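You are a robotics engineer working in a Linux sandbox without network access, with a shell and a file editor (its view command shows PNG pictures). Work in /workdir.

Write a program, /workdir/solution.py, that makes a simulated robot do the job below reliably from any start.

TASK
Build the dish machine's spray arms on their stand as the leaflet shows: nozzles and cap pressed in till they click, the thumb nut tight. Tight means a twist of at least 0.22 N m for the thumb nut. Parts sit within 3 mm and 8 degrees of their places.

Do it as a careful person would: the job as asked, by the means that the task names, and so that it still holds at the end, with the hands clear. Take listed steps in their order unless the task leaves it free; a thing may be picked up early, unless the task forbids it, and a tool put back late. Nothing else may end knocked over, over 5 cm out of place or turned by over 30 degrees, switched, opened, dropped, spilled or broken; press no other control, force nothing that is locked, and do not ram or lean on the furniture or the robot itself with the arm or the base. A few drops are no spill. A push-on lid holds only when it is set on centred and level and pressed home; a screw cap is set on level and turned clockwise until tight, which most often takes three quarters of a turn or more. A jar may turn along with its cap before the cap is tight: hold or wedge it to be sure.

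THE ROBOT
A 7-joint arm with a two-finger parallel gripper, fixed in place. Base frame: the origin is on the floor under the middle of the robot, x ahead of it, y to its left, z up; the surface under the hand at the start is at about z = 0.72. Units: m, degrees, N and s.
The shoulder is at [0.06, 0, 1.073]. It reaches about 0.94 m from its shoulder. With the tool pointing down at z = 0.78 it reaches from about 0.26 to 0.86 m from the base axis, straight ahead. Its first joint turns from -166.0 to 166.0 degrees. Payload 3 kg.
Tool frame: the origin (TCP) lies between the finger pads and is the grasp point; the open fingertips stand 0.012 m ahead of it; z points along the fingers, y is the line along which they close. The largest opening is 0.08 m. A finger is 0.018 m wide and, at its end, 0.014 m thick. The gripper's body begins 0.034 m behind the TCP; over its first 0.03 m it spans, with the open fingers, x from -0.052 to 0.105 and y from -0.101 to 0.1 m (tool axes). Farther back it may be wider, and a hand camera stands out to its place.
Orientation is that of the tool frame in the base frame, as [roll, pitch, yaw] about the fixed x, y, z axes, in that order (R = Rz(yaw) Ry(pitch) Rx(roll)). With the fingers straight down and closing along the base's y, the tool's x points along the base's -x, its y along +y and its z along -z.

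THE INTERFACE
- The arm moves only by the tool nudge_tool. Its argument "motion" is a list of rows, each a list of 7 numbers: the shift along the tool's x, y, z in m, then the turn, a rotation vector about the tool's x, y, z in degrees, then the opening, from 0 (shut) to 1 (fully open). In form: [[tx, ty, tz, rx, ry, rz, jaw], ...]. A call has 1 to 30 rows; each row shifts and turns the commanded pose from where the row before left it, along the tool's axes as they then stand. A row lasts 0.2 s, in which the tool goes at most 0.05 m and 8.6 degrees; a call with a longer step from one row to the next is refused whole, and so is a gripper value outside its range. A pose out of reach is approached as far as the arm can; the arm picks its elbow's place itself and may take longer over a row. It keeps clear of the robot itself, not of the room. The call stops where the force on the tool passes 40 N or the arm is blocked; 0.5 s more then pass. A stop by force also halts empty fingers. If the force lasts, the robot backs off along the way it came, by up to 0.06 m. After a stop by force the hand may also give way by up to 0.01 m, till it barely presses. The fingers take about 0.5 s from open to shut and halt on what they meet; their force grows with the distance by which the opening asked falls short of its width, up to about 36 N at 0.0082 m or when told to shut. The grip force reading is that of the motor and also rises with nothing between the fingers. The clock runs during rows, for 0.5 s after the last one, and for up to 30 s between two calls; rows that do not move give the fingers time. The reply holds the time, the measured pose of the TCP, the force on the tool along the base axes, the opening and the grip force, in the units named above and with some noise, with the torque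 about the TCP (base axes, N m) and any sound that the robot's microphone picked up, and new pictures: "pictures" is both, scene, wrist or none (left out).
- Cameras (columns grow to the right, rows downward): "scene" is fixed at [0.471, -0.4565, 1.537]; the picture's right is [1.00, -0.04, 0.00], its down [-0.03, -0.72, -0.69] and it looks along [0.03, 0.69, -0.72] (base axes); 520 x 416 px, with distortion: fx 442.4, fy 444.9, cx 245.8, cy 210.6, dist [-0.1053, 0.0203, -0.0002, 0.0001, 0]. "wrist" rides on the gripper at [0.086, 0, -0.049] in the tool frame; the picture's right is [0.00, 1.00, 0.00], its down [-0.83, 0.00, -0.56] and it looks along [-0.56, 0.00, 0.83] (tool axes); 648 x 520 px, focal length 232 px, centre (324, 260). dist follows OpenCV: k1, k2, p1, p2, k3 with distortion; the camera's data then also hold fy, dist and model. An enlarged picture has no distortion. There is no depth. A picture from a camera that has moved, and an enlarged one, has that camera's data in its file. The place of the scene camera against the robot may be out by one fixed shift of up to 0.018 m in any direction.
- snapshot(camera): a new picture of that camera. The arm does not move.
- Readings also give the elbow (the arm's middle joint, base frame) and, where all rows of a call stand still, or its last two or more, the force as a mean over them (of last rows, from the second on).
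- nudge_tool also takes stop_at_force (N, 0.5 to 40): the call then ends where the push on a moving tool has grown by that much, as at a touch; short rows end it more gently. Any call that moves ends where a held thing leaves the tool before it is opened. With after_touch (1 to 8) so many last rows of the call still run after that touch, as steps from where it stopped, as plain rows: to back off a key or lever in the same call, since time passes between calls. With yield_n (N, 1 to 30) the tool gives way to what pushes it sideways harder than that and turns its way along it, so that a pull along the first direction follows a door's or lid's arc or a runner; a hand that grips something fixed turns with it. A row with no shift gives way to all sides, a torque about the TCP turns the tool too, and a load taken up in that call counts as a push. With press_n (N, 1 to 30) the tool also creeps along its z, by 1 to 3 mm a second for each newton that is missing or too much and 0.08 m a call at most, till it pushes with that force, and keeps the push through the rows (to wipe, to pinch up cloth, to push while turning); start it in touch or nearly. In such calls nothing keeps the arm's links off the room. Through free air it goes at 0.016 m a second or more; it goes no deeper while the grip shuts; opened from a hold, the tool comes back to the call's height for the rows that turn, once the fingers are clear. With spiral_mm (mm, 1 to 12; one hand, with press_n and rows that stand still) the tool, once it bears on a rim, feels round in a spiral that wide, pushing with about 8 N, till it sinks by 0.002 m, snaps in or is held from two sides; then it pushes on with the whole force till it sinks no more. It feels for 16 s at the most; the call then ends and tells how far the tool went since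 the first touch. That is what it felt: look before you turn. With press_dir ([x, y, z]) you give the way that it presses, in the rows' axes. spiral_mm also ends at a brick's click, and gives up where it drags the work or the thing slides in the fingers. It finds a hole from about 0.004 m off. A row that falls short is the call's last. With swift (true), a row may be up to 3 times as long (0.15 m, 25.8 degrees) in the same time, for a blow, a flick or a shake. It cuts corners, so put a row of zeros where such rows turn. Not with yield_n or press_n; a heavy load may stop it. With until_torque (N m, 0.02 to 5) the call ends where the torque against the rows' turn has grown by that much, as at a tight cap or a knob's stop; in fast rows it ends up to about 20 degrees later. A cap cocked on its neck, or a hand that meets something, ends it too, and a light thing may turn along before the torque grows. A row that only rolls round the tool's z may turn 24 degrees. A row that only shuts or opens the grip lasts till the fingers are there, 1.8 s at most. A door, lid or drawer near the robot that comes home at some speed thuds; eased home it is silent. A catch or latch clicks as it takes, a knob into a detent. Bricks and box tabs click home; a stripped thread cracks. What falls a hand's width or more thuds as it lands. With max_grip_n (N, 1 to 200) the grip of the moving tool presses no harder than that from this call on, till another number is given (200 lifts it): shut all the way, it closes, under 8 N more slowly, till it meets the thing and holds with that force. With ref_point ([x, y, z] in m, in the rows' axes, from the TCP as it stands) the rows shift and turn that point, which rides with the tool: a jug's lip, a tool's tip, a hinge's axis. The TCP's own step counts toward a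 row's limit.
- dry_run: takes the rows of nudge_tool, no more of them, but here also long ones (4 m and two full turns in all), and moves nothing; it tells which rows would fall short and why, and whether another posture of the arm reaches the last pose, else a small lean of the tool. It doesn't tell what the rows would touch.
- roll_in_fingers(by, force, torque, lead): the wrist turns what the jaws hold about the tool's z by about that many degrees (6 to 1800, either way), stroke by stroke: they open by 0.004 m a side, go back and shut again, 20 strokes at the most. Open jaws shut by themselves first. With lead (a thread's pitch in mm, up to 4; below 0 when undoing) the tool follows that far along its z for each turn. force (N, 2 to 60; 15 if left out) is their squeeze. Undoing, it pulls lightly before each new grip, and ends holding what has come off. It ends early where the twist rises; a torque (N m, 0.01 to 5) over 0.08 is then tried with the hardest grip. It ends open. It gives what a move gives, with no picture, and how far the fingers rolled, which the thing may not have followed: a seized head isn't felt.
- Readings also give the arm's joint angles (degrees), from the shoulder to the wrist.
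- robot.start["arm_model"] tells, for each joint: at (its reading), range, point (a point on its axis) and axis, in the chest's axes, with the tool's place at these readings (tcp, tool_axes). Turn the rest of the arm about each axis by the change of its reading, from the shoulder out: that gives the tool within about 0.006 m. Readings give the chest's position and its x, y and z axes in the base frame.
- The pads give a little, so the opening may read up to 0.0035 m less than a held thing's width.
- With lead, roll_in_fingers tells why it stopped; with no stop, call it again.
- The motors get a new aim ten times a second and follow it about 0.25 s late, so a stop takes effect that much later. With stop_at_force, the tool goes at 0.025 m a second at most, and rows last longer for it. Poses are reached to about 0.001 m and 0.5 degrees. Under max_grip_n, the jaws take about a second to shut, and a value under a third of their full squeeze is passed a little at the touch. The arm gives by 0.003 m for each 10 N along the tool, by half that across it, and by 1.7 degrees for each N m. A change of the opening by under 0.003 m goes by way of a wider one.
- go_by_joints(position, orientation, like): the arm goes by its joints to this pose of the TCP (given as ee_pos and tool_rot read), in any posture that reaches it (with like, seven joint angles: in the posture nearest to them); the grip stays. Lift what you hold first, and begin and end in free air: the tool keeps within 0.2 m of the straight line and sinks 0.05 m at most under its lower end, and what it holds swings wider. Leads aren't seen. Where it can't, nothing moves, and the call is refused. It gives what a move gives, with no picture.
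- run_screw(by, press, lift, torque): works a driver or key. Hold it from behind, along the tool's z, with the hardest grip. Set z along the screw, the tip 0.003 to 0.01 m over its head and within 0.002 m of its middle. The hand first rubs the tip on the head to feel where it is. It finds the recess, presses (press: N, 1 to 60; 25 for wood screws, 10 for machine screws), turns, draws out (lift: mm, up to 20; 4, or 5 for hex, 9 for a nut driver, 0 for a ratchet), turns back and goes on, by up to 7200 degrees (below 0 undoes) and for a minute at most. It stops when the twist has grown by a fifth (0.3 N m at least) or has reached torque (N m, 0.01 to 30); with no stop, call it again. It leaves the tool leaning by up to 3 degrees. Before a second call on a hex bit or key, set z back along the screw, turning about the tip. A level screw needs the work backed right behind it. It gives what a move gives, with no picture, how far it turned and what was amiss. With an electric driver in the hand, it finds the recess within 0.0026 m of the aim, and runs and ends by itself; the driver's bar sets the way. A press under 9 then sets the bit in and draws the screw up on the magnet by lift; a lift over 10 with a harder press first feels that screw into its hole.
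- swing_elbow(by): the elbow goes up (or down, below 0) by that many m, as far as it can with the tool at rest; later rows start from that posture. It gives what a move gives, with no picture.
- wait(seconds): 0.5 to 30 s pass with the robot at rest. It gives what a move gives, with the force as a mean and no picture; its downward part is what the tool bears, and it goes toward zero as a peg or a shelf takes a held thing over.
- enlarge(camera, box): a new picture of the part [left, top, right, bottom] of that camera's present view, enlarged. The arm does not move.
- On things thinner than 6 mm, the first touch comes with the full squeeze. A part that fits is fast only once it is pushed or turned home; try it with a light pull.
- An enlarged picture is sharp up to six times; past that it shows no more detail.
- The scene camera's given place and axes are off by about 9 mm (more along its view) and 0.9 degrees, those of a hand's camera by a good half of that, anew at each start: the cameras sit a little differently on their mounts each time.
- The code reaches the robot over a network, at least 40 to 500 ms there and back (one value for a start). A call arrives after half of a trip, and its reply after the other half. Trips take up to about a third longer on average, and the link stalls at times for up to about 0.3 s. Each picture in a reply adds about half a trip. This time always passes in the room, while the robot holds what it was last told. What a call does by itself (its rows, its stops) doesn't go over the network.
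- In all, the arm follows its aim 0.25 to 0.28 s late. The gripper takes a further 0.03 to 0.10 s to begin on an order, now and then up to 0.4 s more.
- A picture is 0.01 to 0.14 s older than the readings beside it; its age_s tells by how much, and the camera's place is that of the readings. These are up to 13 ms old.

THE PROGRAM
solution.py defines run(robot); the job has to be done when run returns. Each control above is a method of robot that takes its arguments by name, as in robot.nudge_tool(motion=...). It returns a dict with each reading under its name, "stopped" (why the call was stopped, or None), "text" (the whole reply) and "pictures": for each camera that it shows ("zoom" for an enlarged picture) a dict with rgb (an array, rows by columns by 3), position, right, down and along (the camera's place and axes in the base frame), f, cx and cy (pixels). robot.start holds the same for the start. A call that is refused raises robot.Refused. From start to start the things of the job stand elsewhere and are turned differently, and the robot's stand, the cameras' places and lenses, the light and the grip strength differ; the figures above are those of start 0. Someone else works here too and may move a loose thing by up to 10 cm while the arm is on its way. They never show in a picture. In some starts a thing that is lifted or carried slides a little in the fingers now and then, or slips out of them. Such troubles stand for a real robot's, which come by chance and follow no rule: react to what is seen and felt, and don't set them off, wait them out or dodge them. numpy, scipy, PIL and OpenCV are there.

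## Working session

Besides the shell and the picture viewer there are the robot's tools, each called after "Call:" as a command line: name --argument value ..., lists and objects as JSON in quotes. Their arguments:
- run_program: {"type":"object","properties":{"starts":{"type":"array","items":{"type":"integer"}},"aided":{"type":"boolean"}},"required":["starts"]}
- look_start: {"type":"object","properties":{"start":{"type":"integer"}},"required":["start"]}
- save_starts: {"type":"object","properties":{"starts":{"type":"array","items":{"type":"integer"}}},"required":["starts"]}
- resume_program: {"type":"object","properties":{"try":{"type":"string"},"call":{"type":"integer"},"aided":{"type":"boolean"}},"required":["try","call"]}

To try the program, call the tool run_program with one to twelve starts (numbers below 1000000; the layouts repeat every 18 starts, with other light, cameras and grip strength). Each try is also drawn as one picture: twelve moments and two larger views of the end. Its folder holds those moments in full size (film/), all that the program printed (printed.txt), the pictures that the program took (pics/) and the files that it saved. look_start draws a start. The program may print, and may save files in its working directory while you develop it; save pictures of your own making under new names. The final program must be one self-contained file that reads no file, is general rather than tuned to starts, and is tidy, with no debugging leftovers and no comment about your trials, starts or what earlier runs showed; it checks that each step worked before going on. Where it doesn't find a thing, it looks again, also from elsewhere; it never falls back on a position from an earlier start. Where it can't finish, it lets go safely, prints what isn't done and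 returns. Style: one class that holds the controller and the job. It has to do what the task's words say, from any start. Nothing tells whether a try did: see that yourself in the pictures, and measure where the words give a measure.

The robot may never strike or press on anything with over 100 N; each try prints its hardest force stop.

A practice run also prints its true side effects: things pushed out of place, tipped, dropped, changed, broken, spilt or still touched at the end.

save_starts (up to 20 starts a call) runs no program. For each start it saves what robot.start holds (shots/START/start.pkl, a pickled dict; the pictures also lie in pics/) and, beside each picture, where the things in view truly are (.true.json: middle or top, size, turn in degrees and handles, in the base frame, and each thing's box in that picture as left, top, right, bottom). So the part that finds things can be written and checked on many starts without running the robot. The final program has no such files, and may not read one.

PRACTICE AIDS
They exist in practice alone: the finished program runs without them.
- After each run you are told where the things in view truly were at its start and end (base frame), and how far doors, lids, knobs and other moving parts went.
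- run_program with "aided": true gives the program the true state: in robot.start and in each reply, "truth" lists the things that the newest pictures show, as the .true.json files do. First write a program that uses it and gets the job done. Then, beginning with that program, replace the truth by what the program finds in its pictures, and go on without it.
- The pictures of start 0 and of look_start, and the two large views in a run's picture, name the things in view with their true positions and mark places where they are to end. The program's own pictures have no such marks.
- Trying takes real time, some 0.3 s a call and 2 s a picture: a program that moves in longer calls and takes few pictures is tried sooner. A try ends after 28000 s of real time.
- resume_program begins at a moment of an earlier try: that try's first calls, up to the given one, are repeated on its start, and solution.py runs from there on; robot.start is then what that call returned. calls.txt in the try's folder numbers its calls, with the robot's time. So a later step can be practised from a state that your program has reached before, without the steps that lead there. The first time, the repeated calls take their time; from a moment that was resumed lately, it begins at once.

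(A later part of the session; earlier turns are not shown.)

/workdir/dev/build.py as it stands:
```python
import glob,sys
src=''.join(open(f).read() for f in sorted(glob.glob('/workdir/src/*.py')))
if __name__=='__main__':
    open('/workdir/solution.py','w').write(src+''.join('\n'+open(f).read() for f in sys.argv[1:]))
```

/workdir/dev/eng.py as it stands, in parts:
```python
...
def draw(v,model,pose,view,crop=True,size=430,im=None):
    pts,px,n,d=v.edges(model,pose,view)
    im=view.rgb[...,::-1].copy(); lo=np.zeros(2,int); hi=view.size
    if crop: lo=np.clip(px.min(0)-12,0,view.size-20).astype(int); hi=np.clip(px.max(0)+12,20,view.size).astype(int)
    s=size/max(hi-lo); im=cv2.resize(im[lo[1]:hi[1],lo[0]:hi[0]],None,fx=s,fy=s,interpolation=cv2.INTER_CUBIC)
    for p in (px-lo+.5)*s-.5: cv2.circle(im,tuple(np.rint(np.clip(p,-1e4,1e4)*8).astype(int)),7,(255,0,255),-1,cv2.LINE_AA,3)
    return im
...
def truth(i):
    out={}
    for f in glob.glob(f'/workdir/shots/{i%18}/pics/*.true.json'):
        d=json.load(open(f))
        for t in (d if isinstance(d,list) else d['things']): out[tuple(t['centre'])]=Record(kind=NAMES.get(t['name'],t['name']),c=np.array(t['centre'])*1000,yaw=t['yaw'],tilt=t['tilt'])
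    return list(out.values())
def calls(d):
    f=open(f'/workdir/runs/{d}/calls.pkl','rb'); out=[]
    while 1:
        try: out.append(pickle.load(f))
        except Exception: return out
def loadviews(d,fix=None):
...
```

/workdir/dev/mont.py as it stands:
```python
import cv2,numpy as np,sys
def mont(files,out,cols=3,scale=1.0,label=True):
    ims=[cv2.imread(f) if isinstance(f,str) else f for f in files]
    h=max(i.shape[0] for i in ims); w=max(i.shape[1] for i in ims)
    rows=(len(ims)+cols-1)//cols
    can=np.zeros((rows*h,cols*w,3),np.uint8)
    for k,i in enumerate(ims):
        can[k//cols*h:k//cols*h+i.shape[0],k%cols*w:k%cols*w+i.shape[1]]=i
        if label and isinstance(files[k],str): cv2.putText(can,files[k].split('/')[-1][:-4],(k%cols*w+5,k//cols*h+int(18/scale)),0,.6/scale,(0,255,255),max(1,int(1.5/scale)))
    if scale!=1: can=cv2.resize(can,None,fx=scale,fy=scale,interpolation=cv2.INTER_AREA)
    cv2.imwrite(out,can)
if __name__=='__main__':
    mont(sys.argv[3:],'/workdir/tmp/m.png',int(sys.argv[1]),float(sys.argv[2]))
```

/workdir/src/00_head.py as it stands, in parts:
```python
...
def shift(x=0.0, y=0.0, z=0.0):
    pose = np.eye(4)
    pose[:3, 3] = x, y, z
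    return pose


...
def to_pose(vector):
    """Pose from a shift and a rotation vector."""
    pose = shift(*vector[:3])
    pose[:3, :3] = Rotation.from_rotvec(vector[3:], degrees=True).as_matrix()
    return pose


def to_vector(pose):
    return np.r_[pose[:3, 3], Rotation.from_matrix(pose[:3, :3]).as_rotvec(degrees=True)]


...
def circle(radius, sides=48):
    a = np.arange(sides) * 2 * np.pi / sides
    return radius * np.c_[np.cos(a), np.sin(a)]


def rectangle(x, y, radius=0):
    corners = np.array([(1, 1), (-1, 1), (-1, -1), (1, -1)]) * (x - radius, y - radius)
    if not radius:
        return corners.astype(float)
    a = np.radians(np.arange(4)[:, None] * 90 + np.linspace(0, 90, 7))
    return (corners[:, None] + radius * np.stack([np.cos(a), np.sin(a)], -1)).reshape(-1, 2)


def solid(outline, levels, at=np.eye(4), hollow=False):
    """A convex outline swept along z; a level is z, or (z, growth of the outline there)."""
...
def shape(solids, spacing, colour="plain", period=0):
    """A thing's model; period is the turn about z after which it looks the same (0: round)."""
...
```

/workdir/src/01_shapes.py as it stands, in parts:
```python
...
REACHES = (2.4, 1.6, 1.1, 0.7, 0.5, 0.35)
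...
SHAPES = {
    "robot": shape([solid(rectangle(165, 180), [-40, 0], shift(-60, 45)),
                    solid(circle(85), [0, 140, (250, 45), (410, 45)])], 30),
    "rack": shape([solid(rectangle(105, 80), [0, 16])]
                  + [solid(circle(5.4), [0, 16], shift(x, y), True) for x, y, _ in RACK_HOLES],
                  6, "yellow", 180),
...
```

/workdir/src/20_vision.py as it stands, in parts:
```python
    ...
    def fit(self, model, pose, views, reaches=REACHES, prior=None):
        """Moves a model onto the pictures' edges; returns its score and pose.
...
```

Call:
run_program --starts '[29,31,34,35]'

```text
start 29: the program ran to its end; ended at 100 s after 54 calls; force stops 0; side effects: none; picture: runs/016_start29/film.png
truly, at the start (base frame, m): spindle stand middle [0.533, 0.334, 0.785], turned -44.0 degrees; thrust ring middle [0.366, 0.554, 0.733], turned -51.0 degrees; square hub middle [0.447, 0.613, 0.759], turned -115.0 degrees; long wash arm middle [0.437, 0.24, 0.73], turned -45.0 degrees; square spacer middle [0.361, 0.701, 0.736], turned -51.0 degrees; short rinse arm middle [0.145, 0.576, 0.735], turned -141.0 degrees; bronze collar middle [0.276, 0.486, 0.733], turned 49.0 degrees; thumb nut middle [0.517, 0.527, 0.728], turned -55.0 degrees; spindle cap middle [0.293, 0.588, 0.736], turned 170.0 degrees; wash nozzle middle [0.542, 0.045, 0.732], turned 144.0 degrees; wash nozzle middle [0.516, 0.085, 0.732], turned -148.0 degrees; wash nozzle middle [0.92, 0.079, 0.732], turned 34.0 degrees; wash nozzle middle [0.674, 0.339, 0.732], turned -94.0 degrees; wash nozzle middle [0.855, 0.03, 0.732], turned 1.0 degrees; wash nozzle middle [0.408, 0.19, 0.732], turned 172.0 degrees; corner nozzle middle [0.66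, 0.182, 0.732], turned 124.0 degrees
truly, at the end (base frame, m): spindle stand middle [0.533, 0.334, 0.785], turned -44.0 degrees; thrust ring middle [0.366, 0.554, 0.733], turned -51.0 degrees; square hub middle [0.447, 0.613, 0.759], turned -115.0 degrees; long wash arm middle [0.437, 0.24, 0.73], turned -45.0 degrees; square spacer middle [0.361, 0.701, 0.736], turned -51.0 degrees; short rinse arm middle [0.145, 0.576, 0.735], turned -141.0 degrees; bronze collar middle [0.276, 0.486, 0.733], turned 49.0 degrees; thumb nut middle [0.517, 0.527, 0.728], turned -55.0 degrees; spindle cap middle [0.293, 0.588, 0.736], turned 170.0 degrees; wash nozzle middle [0.542, 0.045, 0.732], turned 144.0 degrees; wash nozzle middle [0.516, 0.085, 0.732], turned -148.0 degrees; wash nozzle middle [0.92, 0.079, 0.732], turned 34.0 degrees; wash nozzle middle [0.674, 0.339, 0.732], turned -94.0 degrees; wash nozzle middle [0.855, 0.03, 0.732], turned 1.0 degrees; wash nozzle middle [0.408, 0.19, 0.732], turned 172.0 degrees; corner nozzle middle [0.66, 0.182, 0.732], turned 124.0 degrees

start 31: the program ran to its end; ended at 89 s after 52 calls; force stops 0; side effects: none; picture: runs/016_start31/film.png
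truly, at the start (base frame, m): spindle stand middle [0.478, -0.09, 0.785], turned -90.0 degrees; thrust ring middle [0.601, -0.004, 0.725], turned -131.0 degrees; square hub middle [0.478, 0.287, 0.763], turned 133.0 degrees; long wash arm middle [0.313, -0.097, 0.73], turned -90.0 degrees; square spacer middle [0.579, 0.265, 0.74], turned 48.0 degrees; short rinse arm middle [0.463, 0.376, 0.735], turned -177.0 degrees; bronze collar middle [0.246, 0.125, 0.725], turned -168.0 degrees; thumb nut middle [0.463, 0.119, 0.728], turned -27.0 degrees; spindle cap middle [0.277, 0.39, 0.729], turned 84.0 degrees; wash nozzle middle [0.274, -0.433, 0.732], turned 7.0 degrees; wash nozzle middle [0.401, -0.223, 0.732], turned -153.0 degrees; wash nozzle middle [0.24, -0.065, 0.732], turned -156.0 degrees; wash nozzle middle [0.617, -0.273, 0.732], turned 10.0 degrees; wash nozzle middle [0.443, -0.575, 0.732], turned -112.0 degrees; wash nozzle middle [0.607, -0.469, 0.732], turned 148.0 degrees; corner nozzle middle [0.585, -0.227, 0.732], turned 2.0 degrees
truly, at the end (base frame, m): spindle stand middle [0.478, -0.09, 0.785], turned -90.0 degrees; thrust ring middle [0.601, -0.004, 0.725], turned -131.0 degrees; square hub middle [0.478, 0.287, 0.763], turned 133.0 degrees; long wash arm middle [0.313, -0.097, 0.73], turned -90.0 degrees; square spacer middle [0.579, 0.265, 0.74], turned 48.0 degrees; short rinse arm middle [0.463, 0.376, 0.735], turned -177.0 degrees; bronze collar middle [0.246, 0.125, 0.725], turned -168.0 degrees; thumb nut middle [0.463, 0.119, 0.728], turned -27.0 degrees; spindle cap middle [0.277, 0.39, 0.729], turned 84.0 degrees; wash nozzle middle [0.274, -0.433, 0.732], turned 7.0 degrees; wash nozzle middle [0.401, -0.223, 0.732],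 turned -153.0 degrees; wash nozzle middle [0.24, -0.065, 0.732], turned -156.0 degrees; wash nozzle middle [0.617, -0.273, 0.732], turned 10.0 degrees; wash nozzle middle [0.443, -0.575, 0.732], turned -112.0 degrees; wash nozzle middle [0.607, -0.469, 0.732], turned 148.0 degrees; corner nozzle middle [0.585, -0.227, 0.732], turned 2.0 degrees

start 34: the program ran to its end; ended at 91 s after 54 calls; force stops 0; side effects: none; picture: runs/016_start34/film.png
truly, at the start (base frame, m): spindle stand middle [0.403, 0.447, 0.785], turned -43.0 degrees; thrust ring middle [0.105, 0.6, 0.733], turned -103.0 degrees; square hub middle [0.063, 0.47, 0.759], turned -91.0 degrees; long wash arm middle [0.283, 0.312, 0.73], turned -45.0 degrees; square spacer middle [0.231, 0.666, 0.74], turned 8.0 degrees; short rinse arm middle [0.081, 0.68, 0.736], turned 45.0 degrees; bronze collar middle [-0.016, 0.528, 0.725], turned -14.0 degrees; thumb nut middle [0.438, 0.556, 0.728], turned -150.0 degrees; spindle cap middle [0.181, 0.833, 0.729], turned -158.0 degrees; wash nozzle middle [0.327, 0.194, 0.732], turned 145.0 degrees; wash nozzle middle [0.513, 0.01, 0.732], turned -58.0 degrees; wash nozzle middle [0.382, 0.142, 0.732], turned -142.0 degrees; wash nozzle middle [0.6, 0.349, 0.732], turned 144.0 degrees; wash nozzle middle [0.67, 0.032, 0.732], turned 86.0 degrees; wash nozzle middle [0.448, 0.236, 0.732], turned -84.0 degrees; corner nozzle middle [0.694, 0.248, 0.732], turned 21.0 degrees
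truly, at the end (base frame, m): spindle stand middle [0.403, 0.447, 0.785], turned -43.0 degrees; thrust ring middle [0.105, 0.6, 0.733], turned -103.0 degrees; square hub middle [0.063, 0.47, 0.759], turned -91.0 degrees; long wash arm middle [0.283, 0.312, 0.73], turned -45.0 degrees; square spacer middle [0.231, 0.666, 0.74], turned 8.0 degrees; short rinse arm middle [0.081, 0.68, 0.736], turned 45.0 degrees; bronze collar middle [-0.016, 0.528, 0.725], turned -14.0 degrees; thumb nut middle [0.438, 0.556, 0.728], turned -150.0 degrees; spindle cap middle [0.181, 0.833, 0.729], turned -158.0 degrees; wash nozzle middle [0.327, 0.194, 0.732], turned 145.0 degrees; wash nozzle middle [0.513, 0.01, 0.732], turned -58.0 degrees; wash nozzle middle [0.382, 0.142, 0.732], turned -142.0 degrees; wash nozzle middle [0.6, 0.349, 0.732], turned 144.0 degrees; wash nozzle middle [0.67, 0.032, 0.732], turned 86.0 degrees; wash nozzle middle [0.448, 0.236, 0.732], turned -84.0 degrees; corner nozzle middle [0.694, 0.248, 0.732], turned 21.0 degrees

start 35: the program ran to its end; ended at 97 s after 54 calls; force stops 0; side effects: none; picture: runs/016_start35/film.png
truly, at the start (base frame, m): spindle stand middle [0.601, 0.066, 0.785], turned -84.0 degrees; thrust ring middle [0.368, 0.473, 0.725], turned -77.0 degrees; square hub middle [0.56, 0.394, 0.763], turned -148.0 degrees; long wash arm middle [0.408, 0.06, 0.73], turned -90.0 degrees; square spacer middle [0.535, 0.586, 0.732], turned 62.0 degrees; short rinse arm middle [0.567, 0.47, 0.736], turned -5.0 degrees; bronze collar middle [0.361, 0.324, 0.725], turned 109.0 degrees; thumb nut middle [0.442, 0.323, 0.736], turned 112.0 degrees; spindle cap middle [0.675, 0.404, 0.736], turned 81.0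 degrees; wash nozzle middle [0.358, 0.157, 0.732], turned -14.0 degrees; wash nozzle middle [0.47, -0.379, 0.732], turned -150.0 degrees; wash nozzle middle [0.469, -0.064, 0.732], turned 160.0 degrees; wash nozzle middle [0.746, -0.058, 0.732], turned -134.0 degrees; wash nozzle middle [0.357, -0.087, 0.732], turned 48.0 degrees; wash nozzle middle [0.547, -0.397, 0.732], turned 98.0 degrees; corner nozzle middle [0.711, -0.387, 0.732], turned -143.0 degrees
truly, at the end (base frame, m): spindle stand middle [0.601, 0.066, 0.785], turned -84.0 degrees; thrust ring middle [0.368, 0.473, 0.725], turned -77.0 degrees; square hub middle [0.56, 0.394, 0.763], turned -148.0 degrees; long wash arm middle [0.408, 0.06, 0.73], turned -90.0 degrees; square spacer middle [0.535, 0.586, 0.732], turned 62.0 degrees; short rinse arm middle [0.567, 0.47, 0.736], turned -5.0 degrees; bronze collar middle [0.361, 0.324, 0.725], turned 109.0 degrees; thumb nut middle [0.442, 0.323, 0.736], turned 112.0 degrees; spindle cap middle [0.675, 0.404, 0.736], turned 81.0 degrees; wash nozzle middle [0.358, 0.157, 0.732], turned -14.0 degrees; wash nozzle middle [0.47, -0.379, 0.732], turned -150.0 degrees; wash nozzle middle [0.469, -0.064, 0.732], turned 160.0 degrees; wash nozzle middle [0.746, -0.058, 0.732], turned -134.0 degrees; wash nozzle middle [0.357, -0.087, 0.732], turned 48.0 degrees; wash nozzle middle [0.547, -0.397, 0.732], turned 98.0 degrees; corner nozzle middle [0.711, -0.387, 0.732], turned -143.0 degrees
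```

```bash
cd /workdir && cat > dev/t12.py <<'E'
exec(open('/workdir/dev/eng.py').read())
ims=[]
parts={'tip':shape([solid(circle(4.9),[110,128.5,(131,-0.9)])],1),'plate':shape([solid(rectangle(170,50),[4,15])],3),'all':SHAPES['stand']}
for d in ('016_start29','016_start31','016_start34','016_start35'):
    st=pickle.load(open(f'runs/{d}/state00.pkl','rb'))
    b,V,C=loadviews(d,st['fix']); V=[v for v in V if v.call>st['call']]
    S=[t for t in st['things'] if t[0]=='stand'][0][1]
    T=[t for t in truth(int(d[9:])) if t.kind=='stand'][0]
    print(d,'true',T.c,'survey',S[:3,3],'fix',to_vector(st['fix']))
    for n,m in parts.items():
        W=V[0::2] if n=='tip' else V[1::2]
        sc,P=b.fit(m,S,W,REACHES+REACHES[-2:],(S,np.eye(3),(3,3,3,.005,.005,1)))
        e=[]
        for v in W:
            s,Q=b.fit(m,P,[v],REACHES[2:],(P,np.eye(3),(3,3,.005,.005,.005,.1))); e.append(((Q-P)[:3,3]@v.tool[:3,:3])[:2])
        print('  ',n,'%.2f'%sc,P[:3,3],'tool-frame err mean',np.mean(e,0),'sd',np.std(e,0))
    sc,P=b.fit(parts['plate'],S,V[1::2],REACHES+REACHES[-2:],(S,np.eye(3),(3,3,3,.005,.005,1)))
    ims+= [draw(b,SHAPES['stand'],P,V[0],crop=False,size=648)]
cv2.imwrite('tmp/m.png',np.vstack([np.hstack(ims[:2]),np.hstack(ims[2:])]))
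E
python3 dev/t12.py
```

```text
016_start29 true [533. 334. 785.] survey [532.1  334.03 719.79] fix [ 1.84  1.08  4.7  -0.01 -0.22  0.35]
   tip 0.74 [532.15 333.86 720.24] tool-frame err mean [-0.01  0.04] sd [0.16 0.11]
   plate 0.06 [532.07 334.18 719.  ] tool-frame err mean [-0.09  0.05] sd [0.25 0.21]
   all 0.40 [531.74 333.66 719.25] tool-frame err mean [-0.39 -0.05] sd [0.5  0.18]
016_start31 true [478. -90. 785.] survey [477.89 -89.77 719.7 ] fix [ 3.47  1.02  1.01 -0.09 -0.22  0.68]
   tip 0.74 [477.73 -89.97 720.28] tool-frame err mean [ 0.02 -0.08] sd [0.1  0.09]
   plate 0.09 [477.96 -89.81 718.46] tool-frame err mean [0.18 0.34] sd [0.29 0.29]
   all 0.41 [477.83 -90.06 719.29] tool-frame err mean [ 0.04 -0.06] sd [0.57 0.09]
016_start34 true [403. 447. 785.] survey [403.8  446.59 719.78] fix [ 0.12 -1.88 -9.61  0.3   0.57  0.2 ]
   tip 0.67 [403.64 446.8  720.04] tool-frame err mean [-0.03  0.18] sd [0.2  0.13]
   plate 0.06 [403.35 446.94 720.59] tool-frame err mean [0.07 0.13] sd [0.47 0.2 ]
   all 0.42 [403.51 446.54 719.51] tool-frame err mean [-0.12  0.17] sd [0.36 0.14]
016_start35 true [601.  67. 785.] survey [600.59  66.4  719.97] fix [-2.3  -0.14  3.97  0.42 -0.18 -0.13]
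   tip 0.73 [601.    66.43 720.15] tool-frame err mean [-0.02  0.02] sd [0.25 0.03]
   plate 0.05 [600.78  66.14 720.52] tool-frame err mean [ 0.07 -0.06] sd [0.34 0.26]
   all 0.40 [600.7   66.51 718.65] tool-frame err mean [-0.22  0.02] sd [0.67 0.11]
```

View /workdir/tmp/m.png

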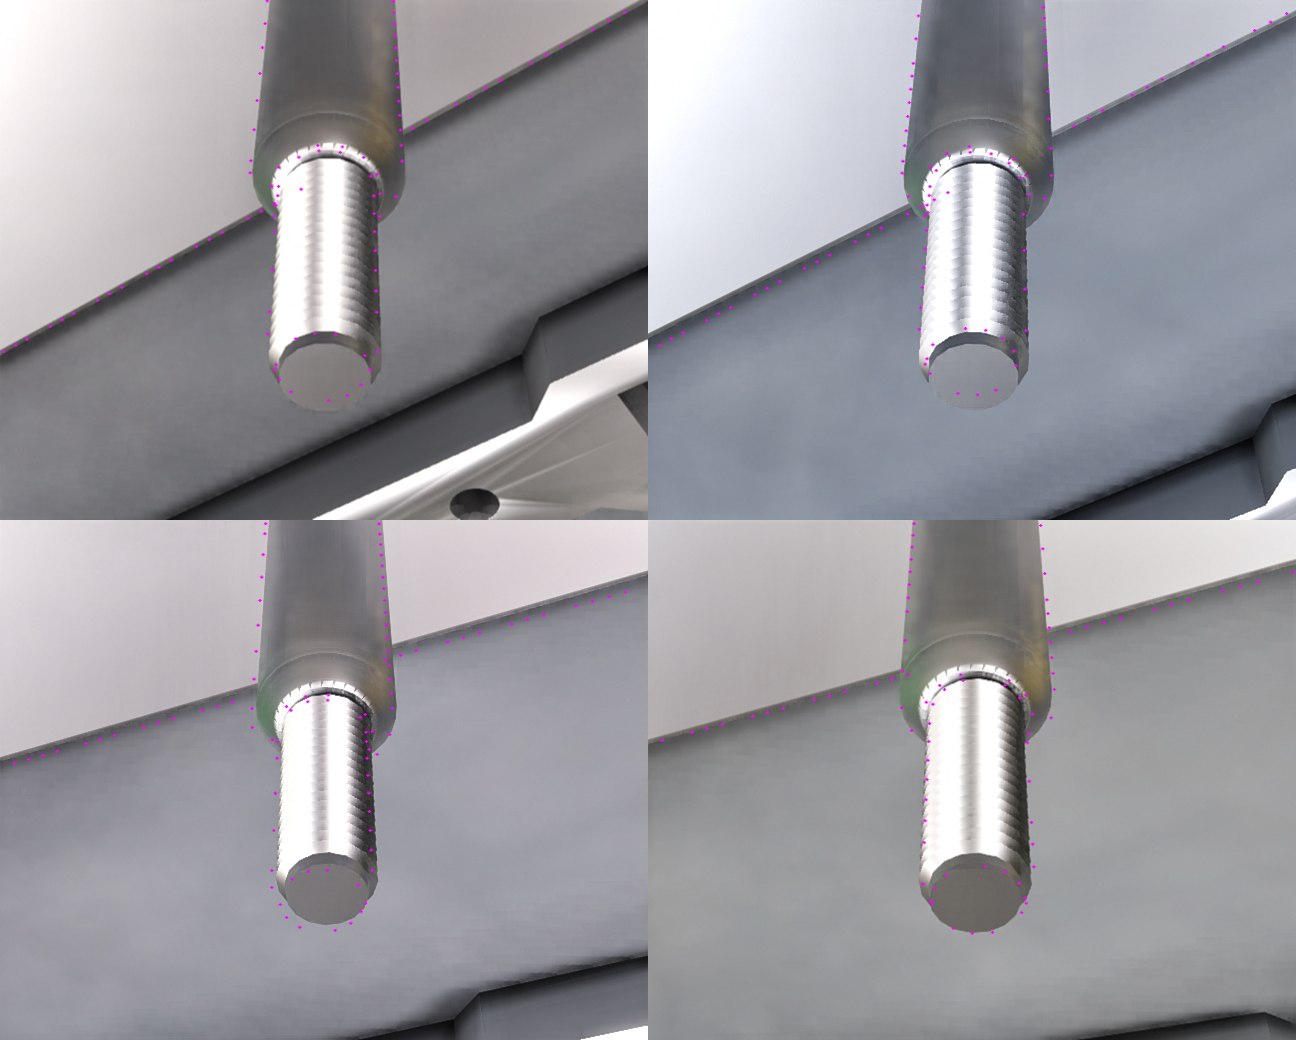

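```bash
cd /workdir && cat > dev/t13.py <<'E'
exec(open('/workdir/dev/eng.py').read())
def P(r):
    T=shift(*np.multiply(r['ee_pos'],1000)); T[:3,:3]=Rotation.from_euler('xyz',r['tool_rot'],degrees=True).as_matrix(); return T
d=sys.argv[1]; C=calls(d); cmd=meas=P(C[0][2]); EA=[];EB=[]
for i,(n,k,r) in enumerate(C[1:],1):
    if isinstance(r,str) or 'ee_pos' not in r: continue
    T=P(r)
    if n=='go_by_joints': cmd=P(dict(ee_pos=k['position'],tool_rot=k['orientation'])); m=cmd
    elif n=='nudge_tool':
        m=meas
        for row in k['motion']:
            D=to_pose(np.r_[np.multiply(row[:3],1000),row[3:6]]); cmd=cmd@D; m=m@D
    a,b=(T-cmd)[:3,3],(T-m)[:3,3]
    if int(sys.argv[2])<=i<=int(sys.argv[3]): print(i,n[:5],len(k.get('motion',[])),[x[:6] for x in k if x not in('motion','position','like','orientation')],'STOP' if r['stopped'] else '','cum',a.round(1),'%.1f'%norm(to_vector(inv(T)@cmd)[3:]),'meas',b.round(1),'%.1f'%norm(to_vector(inv(T)@m)[3:]))
    if r['stopped'] or 'press_n' in k: cmd=T
    elif n=='nudge_tool': EA.append(a);EB.append(b)
    meas=T
print(np.std(EA,0),np.std(EB,0))
E
python3 dev/t13.py 015_start34 80 130 | tr -s ' '; python3 dev/t13.py 015_start29 0 0;python3 dev/t13.py 016_start35 0 0
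```

```text
80 go_by 0 [] cum [0.1 0.3 0.6] 0.2 meas [0.1 0.3 0.6] 0.2
81 nudge 3 [] cum [ 0.2 -0.3 -0.5] 0.3 meas [ 0. -0.5 -1.2] 0.5
83 nudge 2 [] cum [-0.1 -0.1 -0.1] 0.1 meas [-0.2 0.1 0.4] 0.3
84 nudge 8 ['stop_a'] cum [-0.3 0.5 -0.1] 0.3 meas [-0.3 0.6 0. ] 0.3
85 nudge 1 [] cum [-0.5 0.2 0.3] 0.2 meas [-0.2 -0.3 0.4] 0.3
86 nudge 3 [] cum [-0.6 -0.5 -0.7] 0.3 meas [-0.2 -0.7 -1. ] 0.2
87 nudge 3 [] cum [-0.9 -0.8 -1.1] 0.4 meas [-0.5 0. -0.4] 0.1
88 go_by 0 [] cum [-0.3 0.3 -0.2] 0.2 meas [-0.3 0.3 -0.2] 0.2
89 nudge 3 [] cum [-0.2 0.2 0.8] 0.2 meas [ 0. -0.2 1.1] 0.2
91 nudge 3 [] cum [ 0.1 -0.2 -0.2] 0.1 meas [ 0.3 -0.4 -1.1] 0.2
93 nudge 3 [] cum [-0.2 0.4 -0.1] 0.4 meas [-0.4 0.6 0.1] 0.4
95 nudge 2 [] cum [ 0.1 -0.1 -0.8] 0.2 meas [ 0.5 -0.6 -0.7] 0.5
96 nudge 1 [] cum [-0.2 -0.1 -0.6] 0.3 meas [-0.3 0. 0.2] 0.2
97 nudge 25 ['stop_a'] cum [-0.3 -0.6 0.5] 0.2 meas [-0.5 -0.6 1.1] 0.2
98 nudge 3 [] cum [ 0. -0.2 0.4] 0.4 meas [ 0.3 0.4 -0.1] 0.2
99 nudge 3 [] cum [ 0. -0.8 -0.3] 0.3 meas [ 0.2 -0.5 -0.7] 0.2
101 nudge 4 [] cum [-1. -0.6 -0.6] 0.2 meas [-0.3 0.2 -0.3] 0.2
102 go_by 0 [] cum [-0.1 -0.3 -0.3] 0.2 meas [-0.1 -0.3 -0.3] 0.2
103 nudge 3 [] cum [-0.5 0.3 0.3] 0.3 meas [-0.3 0.7 0.6] 0.3
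105 nudge 2 [] cum [ 0.2 0.1 -0. ] 0.2 meas [ 0.7 -0.3 -0.3] 0.5
106 nudge 7 ['stop_a'] cum [-0.9 0. -0.3] 0.2 meas [-1.2 0. -0.3] 0.2
107 nudge 1 [] cum [-0.9 0. -0.2] 0.2 meas [0. 0. 0.1] 0.0
108 nudge 3 [] cum [ 0.1 -0.5 -0.6] 0.3 meas [ 1. -0.6 -0.4] 0.1
109 go_by 0 [] cum [ 0. -0. 0.1] 0.2 meas [ 0. -0. 0.1] 0.2
110 nudge 4 [] cum [-0.2 -0.5 0.1] 0.4 meas [-0.2 -0.6 0. ] 0.2
112 nudge 1 [] cum [-0.6 -0.3 1.5] 0.3 meas [-0.4 0.2 1.4] 0.3
113 nudge 1 [] cum [-0.1 -0.2 0.5] 0.4 meas [ 0.5 0.1 -1. ] 0.4
114 nudge 10 ['press_'] cum [ 0.1 0. -10.8] 0.4 meas [ 0.2 0.2 -11.3] 0.0
115 nudge 3 [] cum [-0.2 -0.1 -3.6] 0.2 meas [-0.2 -0.1 -3.6] 0.2
116 nudge 4 [] cum [-0.3 -0.4 -5.7] 0.1 meas [-0.2 -0.4 -2.1] 0.2
118 nudge 2 [] cum [-0.3 -0.6 -6. ] 0.0 meas [-0.1 -0.2 -0.3] 0.1
119 go_by 0 [] cum [ 0.7 -0. 0. ] 0.3 meas [ 0.7 -0. 0. ] 0.3
120 nudge 3 [] cum [ 0.3 -0.1 0.2] 0.3 meas [-0.4 -0.1 0.2] 0.6
122 nudge 2 [] cum [-0.1 0.3 0.5] 0.2 meas [-0.4 0.3 0.3] 0.3
123 nudge 8 ['stop_a'] cum [0.2 0.7 0.1] 0.3 meas [ 0.2 0.4 -0.4] 0.3
124 nudge 1 [] cum [0.1 0.6 0. ] 0.3 meas [-0.1 -0.1 -0.1] 0.5
125 nudge 3 [] cum [-0.4 0.5 0.2] 0.3 meas [-0.4 -0.1 0.2] 0.0
126 go_by 0 [] cum [-0.3 0.5 0.4] 0.2 meas [-0.3 0.5 0.4] 0.2
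127 nudge 5 [] cum [-0.3 0.4 -0.8] 0.1 meas [-0.1 -0. -1.1] 0.3
129 nudge 1 [] cum [ 0. -0.2 0.3] 0.2 meas [ 0.3 -0.6 1. ] 0.2
130 nudge 1 [] cum [ 0.1 0.1 -0.5] 0.2 meas [ 0.1 0.3 -0.8] 0.4
[0.42 0.38 1.44] [0.54 0.43 0.92]
[0.35 0.35 0.53] [0.44 0.47 0.46]
[0.26 0.27 0.4 ] [0.43 0.61 0.55]
```

```bash
cd /workdir && python3 - <<'E'
exec(open('/workdir/dev/eng.py').read())
for d in ('016_start29','016_start31','016_start34','016_start35','015_start34'):
    C=calls(d); R=[r for n,k,r in C[:32] if not isinstance(r,str) and 'ee_pos' in r and n=='nudge_tool']
    print(d,len(R),np.mean([r['wrist_torque'] for r in R],0).round(3),np.std([r['wrist_torque'] for r in R],0).round(3),np.mean([r['ft_force'] for r in R],0),np.std([r['ft_force'] for r in R],0))
for i in (114,115): print(C[i][2]['text'])
E
grep -l "until_torque" runs/*/solution.py; sed -n 1,60p runs/011_start8/printed.txt | cut -c1-200
```

```text
016_start29 7 [-0.    0.    0.02] [0.01 0.02 0.02] [-0.37 -0.16  0.01] [0.66 0.47 0.25]
016_start31 7 [-0.   -0.01 -0.01] [0.03 0.01 0.02] [ 0.16 -0.04  0.09] [0.48 0.65 0.39]
016_start34 7 [-0.01  0.01  0.01] [0.02 0.02 0.02] [-0.04  0.14 -0.57] [0.18 0.51 0.59]
016_start35 7 [ 0. -0.  0.] [0.02 0.01 0.02] [-0.07 -0.09 -0.01] [0.45 0.42 0.5 ]
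015_start34 7 [-0.    0.01 -0.  ] [0.02 0.01 0.02] [-0.07  0.23 -0.03] [0.57 0.45 0.46]
time_s: 183.8
ee_pos: [0.4422, 0.4115, 0.7878]
tool_rot: [179.7, 0.5, 166.8]
ft_force: [-4.0, -3.6, 13.8]
mean force: [-2.7, -2.87, 10.07]
wrist_torque: [-0.04, 0.09, 0.01]
width: 0.0173
grasp_force: 32.4
joint angles: [47.6, 30.3, -0.4, 123.9, -0.1, 25.2, 60.5]
elbow: [0.2175, 0.1671, 1.3044]
joints allow a turn about the tool's z of: [100.0, -310.0]
chest position: [-0.0004, -0.0002, 1.0732]
chest axes: [[1.0, 0.0, 0.0003], [0.0, 1.0, 0.0003], [-0.0003, -0.0003, 1.0]]
heard: snap
time_s: 185.5
ee_pos: [0.4416, 0.411, 0.7872]
tool_rot: [179.9, 0.4, 166.8]
ft_force: [-1.7, -2.1, 7.3]
mean force: [-1.46, -1.74, 6.84]
wrist_torque: [-0.11, 0.07, -0.01]
width: 0.0268
grasp_force: 1.1
joint angles: [47.6, 30.4, -0.4, 123.9, -0.1, 25.4, 60.6]
elbow: [0.2175, 0.1671, 1.3044]
joints allow a turn about the tool's z of: [100.0, -310.0]
chest position: [-0.0003, -0.0, 1.0732]
chest axes: [[1.0, 0.0, 0.0002], [0.0, 1.0, 0.0002], [-0.0002, -0.0002, 1.0]]
runs/012_start8/solution.py
IN 311.4 p [459.3   4.8 847.4] F [1.3, -0.4, -1.7] M [-0.05, -0.08, 0.02] w 0.0355 24.3 stops so far: 1, the hardest at 40 N stopped in row 1: the force on the tool changed by as much as was asked; th
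IN 312.8 p [459.3   4.8 846.7] F [1.9, -0.1, -3.3] M [-0.07, -0.06, 0.01] w 0.0355 24.2 stops so far: 1, the hardest at 40 N stopped in row 1: the force on the tool changed by as much as was asked; th
ROLL 362.9 p [458.2   4.9 843.3] F [0.0, -0.6, 0.8] M [-0.03, -0.03, 0.0] w 0.0548 0.1 mean force: [-0.02, 0.3, 0.1] stops so far: 1, the hardest at 40 N fingers rolled: 720.0 strokes: 6 [([0.458, 0.0
ROLL 413.9 p [458.3   4.9 839.8] F [0.4, -0.4, 0.4] M [-0.01, 0.01, -0.01] w 0.0548 0.0 mean force: [0.01, 0.23, -0.1] stops so far: 1, the hardest at 40 N fingers rolled: 720.0 strokes: 6 [([0.458, 0
ROLL 437.6 p [458.3   4.9 839.3] F [-0.5, -0.5, 1.4] M [-0.06, 0.04, 0.06] w 0.0357 9.2 stops so far: 2, the hardest at 40 N stopped: the force on the tool passed its limit at 40 N (the readings are f
time_s: 437.6
ee_pos: [0.4583, 0.0049, 0.8393]
tool_rot: [179.5, -0.2, -100.7]
ft_force: [-0.5, -0.5, 1.4]
wrist_torque: [-0.06, 0.04, 0.06]
width: 0.0357
grasp_force: 9.2
joint angles: [-6.4, 4.5, 6.8, 156.1, -1.7, 19.9, -77.3]
elbow: [0.1673, -0.0004, 1.3807]
chest position: [-0.0, -0.0, 1.073]
chest axes: [[1.0, 0.0, 0.0], [0.0, 1.0, 0.0], [0.0, 0.0, 1.0]]
stops so far: 2, the hardest at 40 N
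stopped: the force on the tool passed its limit at 40 N (the readings are from after the stop); the commanded pose is now the measured one
fingers rolled: 280.0
strokes: 3
grip 439.9 p [458.3   4.9 839.2] F [0.1, -0.1, 0.9] M [-0.01, 0.17, 0.0] w 0.0358 24.1 mean force: [0.46, -0.24, 0.51] stops so far: 2, the hardest at 40 N [([0.458, 0.005, 0.834], -38.0, 0)]
tw 441.3 p [458.3   4.9 839.2] F [0.5, -0.9, 0.7] M [0.03, 0.12, 0.0] w 0.0358 23.3 mean force: [0.11, 0.24, 0.07] stops so far: 2, the hardest at 40 N [([0.458, 0.005, 0.834], -40.0, 0)]
tw 442.8 p [458.3   4.9 839.2] F [-1.8, -0.1, 0.0] M [0.02, -0.1, -0.02] w 0.0358 23.9 mean force: [0.18, 0.2, 0.5] stops so far: 2, the hardest at 40 N [([0.458, 0.005, 0.834], -42.0, 0)]
tw 444.3 p [458.3   4.9 839.2] F [0.5, -0.5, 0.2] M [-0.01, 0.12, 0.01] w 0.0358 24.0 mean force: [-0.07, 0.26, 0.32] stops so far: 2, the hardest at 40 N [([0.458, 0.005, 0.834], -44.0, 0)]
tw 445.7 p [458.3   4.9 839.2] F [1.4, 0.4, 0.2] M [-0.03, 0.0, -0.01] w 0.0358 24.0 mean force: [0.45, -0.28, 0.21] stops so far: 2, the hardest at 40 N [([0.458, 0.005, 0.834], -46.0, 0)]
tw 447.2 p [458.4   4.9 839.2] F [-1.3, -0.2, 0.3] M [-0.03, -0.09, -0.05] w 0.0358 23.7 mean force: [0.3, 0.38, 0.01] stops so far: 2, the hardest at 40 N [([0.458, 0.005, 0.834], -48.0, 0)]
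tw 448.6 p [458.4   4.9 839.2] F [1.7, -0.4, -0.1] M [-0.01, 0.0, 0.0] w 0.0358 23.5 mean force: [0.42, -0.03, -0.06] stops so far: 2, the hardest at 40 N [([0.458, 0.005, 0.834], -50.0, 0)]
tw 450.0 p [458.4   4.9 839.2] F [0.4, -0.4, 0.0] M [-0.03, -0.11, 0.01] w 0.0358 23.4 mean force: [0.01, -0.4, 0.08] stops so far: 2, the hardest at 40 N [([0.458, 0.005, 0.834], -52.0, 0)]
tw 451.5 p [458.4   4.9 839.2] F [0.1, -0.4, 0.1] M [0.08, 0.11, 0.03] w 0.0358 23.6 mean force: [-0.33, 0.06, 0.1] stops so far: 2, the hardest at 40 N [([0.458, 0.005, 0.834], -54.0, 0)]
grip 452.9 p [458.3   4.9 839.2] F [0.2, -0.2, -0.1] M [0.01, -0.02, 0.0] w 0.0457 0.0 mean force: [-0.01, -0.05, -0.08] stops so far: 2, the hardest at 40 N [([0.458, 0.005, 0.834], -54.0, 0)]
--push
go 454.1 p [458.1   5.8 920.1] F [0.1, 0.2, -0.2] M [0.02, 0.01, 0.02] w 0.0457 0.1 stops so far: 2, the hardest at 40 N []
jump 459.1 p [459.2  96.2 920.2] F [-0.3, 0.4, -0.3] M [-0.01, -0.02, 0.01] w 0.0457 0.0 stops so far: 2, the hardest at 40 N []
A 461.0 p [458.6  94.8 810.9] F [-0.2, 0.0, -0.2] M [-0.01, 0.04, 0.01] w 0.0 16.6 mean force: [0.22, 0.09, -0.28] stops so far: 2, the hardest at 40 N [([0.458, 0.095, 0.783], 112.0, 2)]
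press 4 462.4 p [459.4  95.7 807.2] F [1.1, 0.8, 2.9] M [-0.02, 0.01, -0.02] w 0.0 16.5 mean force: [0.29, -0.41, 1.95] stops so far: 2, the hardest at 40 N [([0.458, 0.096, 0.783], 112.0, 1)]
press 2 463.9 p [459.5  95.5 806.7] F [-0.1, -0.9, 7.1] M [-0.05, 0.01, -0.01] w 0.0 16.7 mean force: [-0.2, -1.09, 7.08] stops so far: 2, the hardest at 40 N [([0.458, 0.095, 0.782], 112.0, 0)]
press 0 465.3 p [459.1  95.5 804. ] F [0.1, -0.9, 6.3] M [-0.04, 0.02, 0.0] w 0.0 16.7 mean force: [0.58, -1.81, 7.08] stops so far: 2, the hardest at 40 N [([0.458, 0.096, 0.78], 112.0, 1)]
press -2 466.8 p [459.3  95.3 802.5] F [-0.1, 0.2, 7.0] M [-0.02, 0.04, 0.0] w 0.0 16.7 mean force: [-0.21, -0.56, 6.42] heard: snap stops so far: 2, the hardest at 40 N [([0.458, 0.095, 0.778], 112.0
press -4 468.2 p [459.2  95.3 802.3] F [0.6, -1.4, 10.6] M [-0.04, 0.01, 0.02] w 0.0 17.4 mean force: [-0.09, -1.97, 10.51] stops so far: 2, the hardest at 40 N [([0.458, 0.095, 0.778], 112.0, 0)]
press -6 469.6 p [459.5  95.3 802.1] F [-3.5, -1.2, 16.3] M [-0.03, 0.08, -0.01] w 0.0 16.2 mean force: [-3.89, -1.21, 16.44] stops so far: 2, the hardest at 40 N [([0.458, 0.096, 0.778], 112.0, 1)]
go 471.1 p [458.1  95.7 919.7] F [-0.2, 1.2, -0.6] M [-0.05, 0.05, 0.01] w 0.0 16.9 stops so far: 2, the hardest at 40 N []
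jump 477.1 p [ 458.5 -124.8  920.1] F [0.2, 0.1, 0.3] M [-0.01, 0.01, 0.06] w 0.0 17.0 stops so far: 2, the hardest at 40 N []
   like [ -17.44   -6.89    0.    152.35   -0.01   34.53 -107.33] got [ -12.6   -7.    -5.   152.5   -1.    34.3 -106.7]
A 478.9 p [ 457.9 -125.1  811.8] F [-0.1, -0.7, 0.0] M [0.02, 0.04, -0.04] w 0.0 17.2 mean force: [0.24, 0.16, -0.41] stops so far: 2, the hardest at 40 N [([0.458, -0.125, 0.78], -87.0, 1)]
press 4 480.4 p [ 458.1 -125.   806.8] F [-1.3, -0.3, 0.6] M [-0.01, 0.01, 0.0] w 0.0 16.6 mean force: [0.2, -0.01, 0.03] stops so far: 2, the hardest at 40 N [([0.458, -0.125, 0.78], -87.0, 1)]
press 2 481.8 p [ 458.3 -125.2  804.9] F [0.6, 0.2, 1.3] M [-0.04, -0.01, 0.0] w 0.0 16.8 mean force: [-0.03, 0.18, 0.7] stops so far: 2, the hardest at 40 N [([0.458, -0.125, 0.78], -87.0, 1)]
press 0 483.3 p [ 458.4 -125.5  804.7] F [-1.2, -0.7, 6.1] M [-0.02, 0.08, 0.02] w 0.0 16.8 mean force: [-1.04, 0.0, 5.04] stops so far: 2, the hardest at 40 N [([0.458, -0.126, 0.78], -87.0, 0)]
press -2 484.7 p [ 458.5 -125.5  802.7] F [-0.9, -0.5, 6.5] M [0.02, 0.01, -0.03] w 0.0 16.9 mean force: [-1.56, 0.45, 7.09] heard: snap stops so far: 2, the hardest at 40 N [([0.458, -0.126, 0.779], 
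press -4 486.1 p [ 458.5 -125.6  802.1] F [-3.1, 0.9, 10.8] M [0.02, 0.06, 0.01] w 0.0 17.4 mean force: [-3.36, 0.52, 10.78] stops so far: 2, the hardest at 40 N [([0.458, -0.126, 0.778], -87.0, 1)]
press -6 487.6 p [ 458.6 -125.6  801.9] F [-4.5, 1.5, 15.6] M [0.0, 0.11, 0.01] w 0.0 17.1 mean force: [-4.46, 1.2, 15.7] stops so far: 2, the hardest at 40 N [([0.458, -0.126, 0.778], -87.0, 1)]
go 489.0 p [ 458.1 -125.4  918.9] F [-0.3, 0.3, -0.5] M [0.01, -0.02, 0.0] w 0.0 17.3 stops so far: 2, the hardest at 40 N []
--blue
jump 490.1 p [ 458.3 -125.6  919.3] F [-0.7, 0.7, -0.2] M [-0.03, 0.03, 0.02] w 0.0 17.4 stops so far: 2, the hardest at 40 N []
jump 494.5 p [ 610.6 -250.8  899.8] F [-0.1, -1.1, -0.3] M [-0.02, -0.04, 0.04] w 0.0 17.4 stops so far: 2, the hardest at 40 N []
go 495.9 p [ 609.9 -250.8  768.3] F [0.0, -0.4, 0.4] M [0.01, 0.05, -0.01] w 0.027 0.0 stops so far: 2, the hardest at 40 N []
down 497.8 p [ 609.8 -251.4  743.1] F [0.1, 0.6, 0.4] M [-0.01, 0.01, 0.0] w 0.027 0.0 stops so far: 2, the hardest at 40 N []
grip 499.2 p [ 609.8 -251.3  743.2] F [0.3, 1.1, 0.4] M [0.0, 0.03, -0.01] w 0.015 24.0 mean force: [-0.09, 0.14, -0.13] stops so far: 2, the hardest at 40 N []
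lift 501.1 p [ 610.1 -251.1  773.4] F [-0.8, -0.1, -0.1] M [0.02, 0.03, 0.02] w 0.015 24.0 mean force: [-0.01, 0.14, 0.05] stops so far: 2, the hardest at 40 N []
go 502.7 p [ 610.8 -250.7  899.9] F [-0.1, -0.2, 0.1] M [0.03, 0.01, 0.02] w 0.015 24.0 stops so far: 2, the hardest at 40 N []
jump 507.4 p [581.2 -44.  917.8] F [-0.5, 1.7, 1.4] M [-0.1, 0.0, 0.0] w 0.0 18.9 heard: thud stops so far: 2, the hardest at 40 N stopped: the held thing left the tool; the commanded pose is now the 
```

```bash
cd /workdir && sed -n '/^def run/,$p' runs/012_start8/solution.py | cut -c1-220; cut -c1-125 runs/012_start8/printed.txt | head -40
```

```text
def run(robot):
    b=B(robot); b.jaw=0; robot.snapshot(camera='scene'); b.near=100; b.watch='thumb nut'
    G=S@down(-90); t0=time.time()
    b.go(up(G,847.5),step=4,tag='IN',still=2)
    def rows(R,tag,**k):
        r=b.take(robot.nudge_tool(motion=R,**k)); b.say(tag,G,r); print('   q7',b.q[6],round(time.time()-t0)); return r
    n=4
    for k in range(10):
        r=rows([[0,0,.0001,0,0,24,0]]*n,'turn',until_torque=.2)
        if r['stopped']: break
        n=10
        rows([[0,0,0,0,0,0,.6]]+[[0,0,0,0,0,-24,.6]]*n+[[0]*7],'back')
    for k in range(3): rows([[0]*7]*2,'still')
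    rows([[0,0,0,0,0,0,.6]]+[[0,0,0,0,0,-15,.6]]*(6 if b.q[6]>0 else 0)+[[0]*7],'back')
    rows([[0,0,0,0,0,2,0]]*30,'slow',until_torque=.3)
    for k in range(3): rows([[0]*7]*2,'still')
    for k in range(14): rows([[0,0,0,0,0,3,0]]+[[0]*7]*2,'step')
    rows([[0,0,0,0,0,0,.6]],'open')
    r=b.take(robot.roll_in_fingers(by=120,force=20,torque=.3,lead=1.5)); b.say('ROLL',G,r); print(r['text'])
    print(' '*3000)
IN 311.5 p [458.9   4.6 848.5] F [2.6, -1.0, -1.1] M [-0.01, -0.04, 0.03] w 0.0355 24.3 mean force: [2.81, -1.31, -0.59] stop
turn 313.3 p [458.1   4.2 848. ] F [-0.9, -3.9, 3.8] M [-0.01, -0.07, 0.03] w 0.0355 24.2 stops so far: 1, the hardest at 40 
   q7 97.4 9
back 317.8 p [458.    5.  847.3] F [-0.4, -0.6, 0.8] M [0.0, 0.04, 0.05] w 0.0354 23.6 stops so far: 1, the hardest at 40 N [
   q7 -142.4 14
turn 320.6 p [458.1   4.8 846.4] F [0.3, 0.7, -0.1] M [0.05, -0.02, -0.01] w 0.0357 24.6 stops so far: 1, the hardest at 40 N
   q7 97.0 20
back 325.1 p [457.9   5.  846.1] F [-2.2, -1.5, 0.7] M [-0.05, 0.08, 0.03] w 0.0356 23.6 stops so far: 1, the hardest at 40 N
   q7 -141.9 25
turn 328.0 p [457.9   4.6 845.3] F [-1.0, -3.6, 0.1] M [-0.01, 0.02, 0.03] w 0.0356 23.6 stops so far: 1, the hardest at 40 N
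   q7 97.0 33
back 332.0 p [457.9   4.8 845.4] F [1.1, 0.2, -0.2] M [-0.05, -0.03, 0.06] w 0.0356 24.2 stops so far: 1, the hardest at 40 N
   q7 -141.8 38
turn 334.9 p [458.2   5.1 844.1] F [-0.8, -0.3, -0.4] M [0.04, -0.01, 0.02] w 0.0356 23.8 stops so far: 1, the hardest at 40 
   q7 96.4 46
back 338.9 p [458.4   4.8 843.9] F [0.2, -1.0, 0.5] M [-0.03, 0.0, 0.02] w 0.0356 24.0 stops so far: 1, the hardest at 40 N [
   q7 -141.4 51
turn 341.8 p [458.2   5.1 842.9] F [1.1, -1.0, 0.1] M [0.0, -0.03, -0.04] w 0.0356 24.3 stops so far: 1, the hardest at 40 N 
   q7 96.1 59
back 346.3 p [457.9   5.  842.6] F [0.6, 0.9, -0.7] M [-0.04, 0.02, -0.03] w 0.0356 24.0 stops so far: 1, the hardest at 40 N
   q7 -141.2 66
turn 349.2 p [458.3   4.5 841.7] F [-1.4, -2.5, 0.6] M [-0.02, -0.06, 0.0] w 0.0356 24.2 stops so far: 1, the hardest at 40 N
   q7 96.4 75
back 353.3 p [458.3   4.8 841.7] F [-0.4, 0.1, 0.3] M [-0.03, -0.02, 0.0] w 0.0356 24.4 stops so far: 1, the hardest at 40 N 
   q7 -141.1 80
turn 356.1 p [458.    4.9 840.7] F [0.2, 0.1, -0.7] M [-0.06, -0.03, -0.04] w 0.0356 23.9 stops so far: 1, the hardest at 40 
   q7 96.3 88
back 360.7 p [457.9   5.  841. ] F [-1.6, -2.1, -0.6] M [0.01, -0.03, -0.02] w 0.0355 24.0 stops so far: 1, the hardest at 40
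   q7 -141.7 94
turn 363.5 p [458.2   4.7 840.1] F [0.5, -0.1, 0.9] M [-0.04, 0.02, 0.02] w 0.0355 23.8 stops so far: 1, the hardest at 40 N 
   q7 96.3 104
back 368.1 p [458.3   4.8 840.1] F [-0.7, 0.2, -0.3] M [-0.04, 0.04, -0.01] w 0.0355 24.2 stops so far: 1, the hardest at 40 
   q7 -141.8 110
turn 370.9 p [458.1   4.9 839.1] F [0.0, -0.3, 0.3] M [0.03, -0.02, 0.05] w 0.0355 24.2 stops so far: 1, the hardest at 40 N 
   q7 96.1 119
back 374.9 p [458.3   4.6 839.1] F [-0.3, 0.2, 0.6] M [0.02, -0.08, 0.01] w 0.0355 24.4 stops so far: 1, the hardest at 40 N 
   q7 -141.0 125
turn 377.5 p [458.1   5.  838.2] F [-0.1, -0.9, -0.3] M [0.12, -0.05, 0.02] w 0.0352 23.7 stops so far: 1, the hardest at 40 
   q7 26.6 133
still 378.7 p [458.1   5.  838.2] F [-0.2, 0.4, -0.6] M [0.05, -0.03, -0.01] w 0.035 24.2 mean force: [0.35, -0.73, -0.08] st
```

```bash
cd /workdir && sed -n 38,200p runs/012_start8/printed.txt | grep -E "^(turn|still|back|slow|step|   q7|ROLL|open)" | sed -E 's/p \[[^]]*\] F \[[^]]*\] M \[[^,]*,[^,]*,/Mz/; s/mean force: \[[^]]*\]//; s/stops so far: ., the hardest at 40 N//' | paste - - | cut -c1-220
```

```text
turn 377.5 Mz 0.02] w 0.0352 23.7  stopped in row 8: the torque grew by the amount asked; the commanded pose is now the measured one [([0.458, 0.005, 0.832], -156.0, 0)]	   q7 26.6 133
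still 378.7 Mz -0.01] w 0.035 24.2   [([0.458, 0.005, 0.832], -156.0, 0)]	   q7 26.6 137
still 380.0 Mz 0.04] w 0.035 24.3   [([0.458, 0.005, 0.832], -156.0, 0)]	   q7 26.5 141
still 381.2 Mz 0.07] w 0.035 24.2   [([0.458, 0.005, 0.832], -156.0, 0)]	   q7 26.4 146
back 384.9 Mz 0.05] w 0.035 23.9  [([0.458, 0.005, 0.832], -156.0, 0)]	   q7 -61.8 155
slow 386.6 Mz -0.02] w 0.0348 23.8  stopped in row 3: the torque grew by the amount asked; the commanded pose is now the measured one [([0.458, 0.005, 0.832], -161.0, 0)]	   q7 -57.7 161
still 387.9 Mz 0.02] w 0.0348 23.9   [([0.458, 0.005, 0.832], -161.0, 0)]	   q7 -57.8 166
still 389.1 Mz 0.1] w 0.0348 24.0   [([0.458, 0.005, 0.832], -161.0, 0)]	   q7 -57.8 170
still 390.4 Mz 0.02] w 0.0348 23.8   [([0.458, 0.005, 0.832], -161.0, 0)]	   q7 -57.8 175
step 391.8 Mz 0.14] w 0.0348 23.1   [([0.458, 0.005, 0.832], -164.0, 0)]	   q7 -54.8 179
step 393.2 Mz 0.14] w 0.0348 24.1   [([0.458, 0.005, 0.832], -167.0, 0)]	   q7 -52.0 183
step 394.7 Mz 0.2] w 0.0348 23.9   [([0.458, 0.005, 0.832], -170.0, 0)]	   q7 -49.2 188
step 396.1 Mz 0.21] w 0.0348 23.4   [([0.458, 0.005, 0.832], -173.0, 0)]	   q7 -46.1 192
step 397.6 Mz 0.24] w 0.0348 23.2   [([0.458, 0.005, 0.832], -175.0, 0)]	   q7 -43.2 196
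step 399.0 Mz 0.21] w 0.0348 23.4   [([0.458, 0.005, 0.832], -178.0, 0)]	   q7 -40.4 199
step 400.5 Mz 0.23] w 0.0348 23.8   [([0.458, 0.005, 0.832], 179.0, 0)]	   q7 -37.4 204
step 401.9 Mz 0.33] w 0.0348 23.4   [([0.458, 0.005, 0.832], 176.0, 0)]	   q7 -34.5 208
step 403.4 Mz 0.37] w 0.0352 24.2   [([0.458, 0.005, 0.832], 174.0, 0)]	   q7 -31.6 214
step 404.8 Mz 0.28] w 0.0352 23.7   [([0.458, 0.005, 0.832], 173.0, 0)]	   q7 -28.4 219
step 406.2 Mz 0.2] w 0.0358 23.8   [([0.458, 0.005, 0.832], 173.0, 0)]	   q7 -25.4 224
step 407.7 Mz 0.26] w 0.0358 23.7   [([0.458, 0.005, 0.832], 173.0, 0)]	   q7 -22.9 230
step 409.1 Mz 0.21] w 0.0358 24.5   [([0.458, 0.005, 0.832], 172.0, 0)]	   q7 -20.2 235
step 410.6 Mz 0.21] w 0.0358 24.1   [([0.458, 0.005, 0.832], 172.0, 0)]	   q7 -17.3 241
open 411.8 Mz 0.03] w 0.0476 0.0   [([0.458, 0.005, 0.832], 172.0, 0)]	   q7 -16.5 244
ROLL 435.0 Mz -0.01] w 0.0545 0.0   fingers rolled: 69.0 strokes: 4 stopped: the twist at the wrist rose to the torque asked for [([0.458, 0.005, 0.832], 169.0, 0)]	
```

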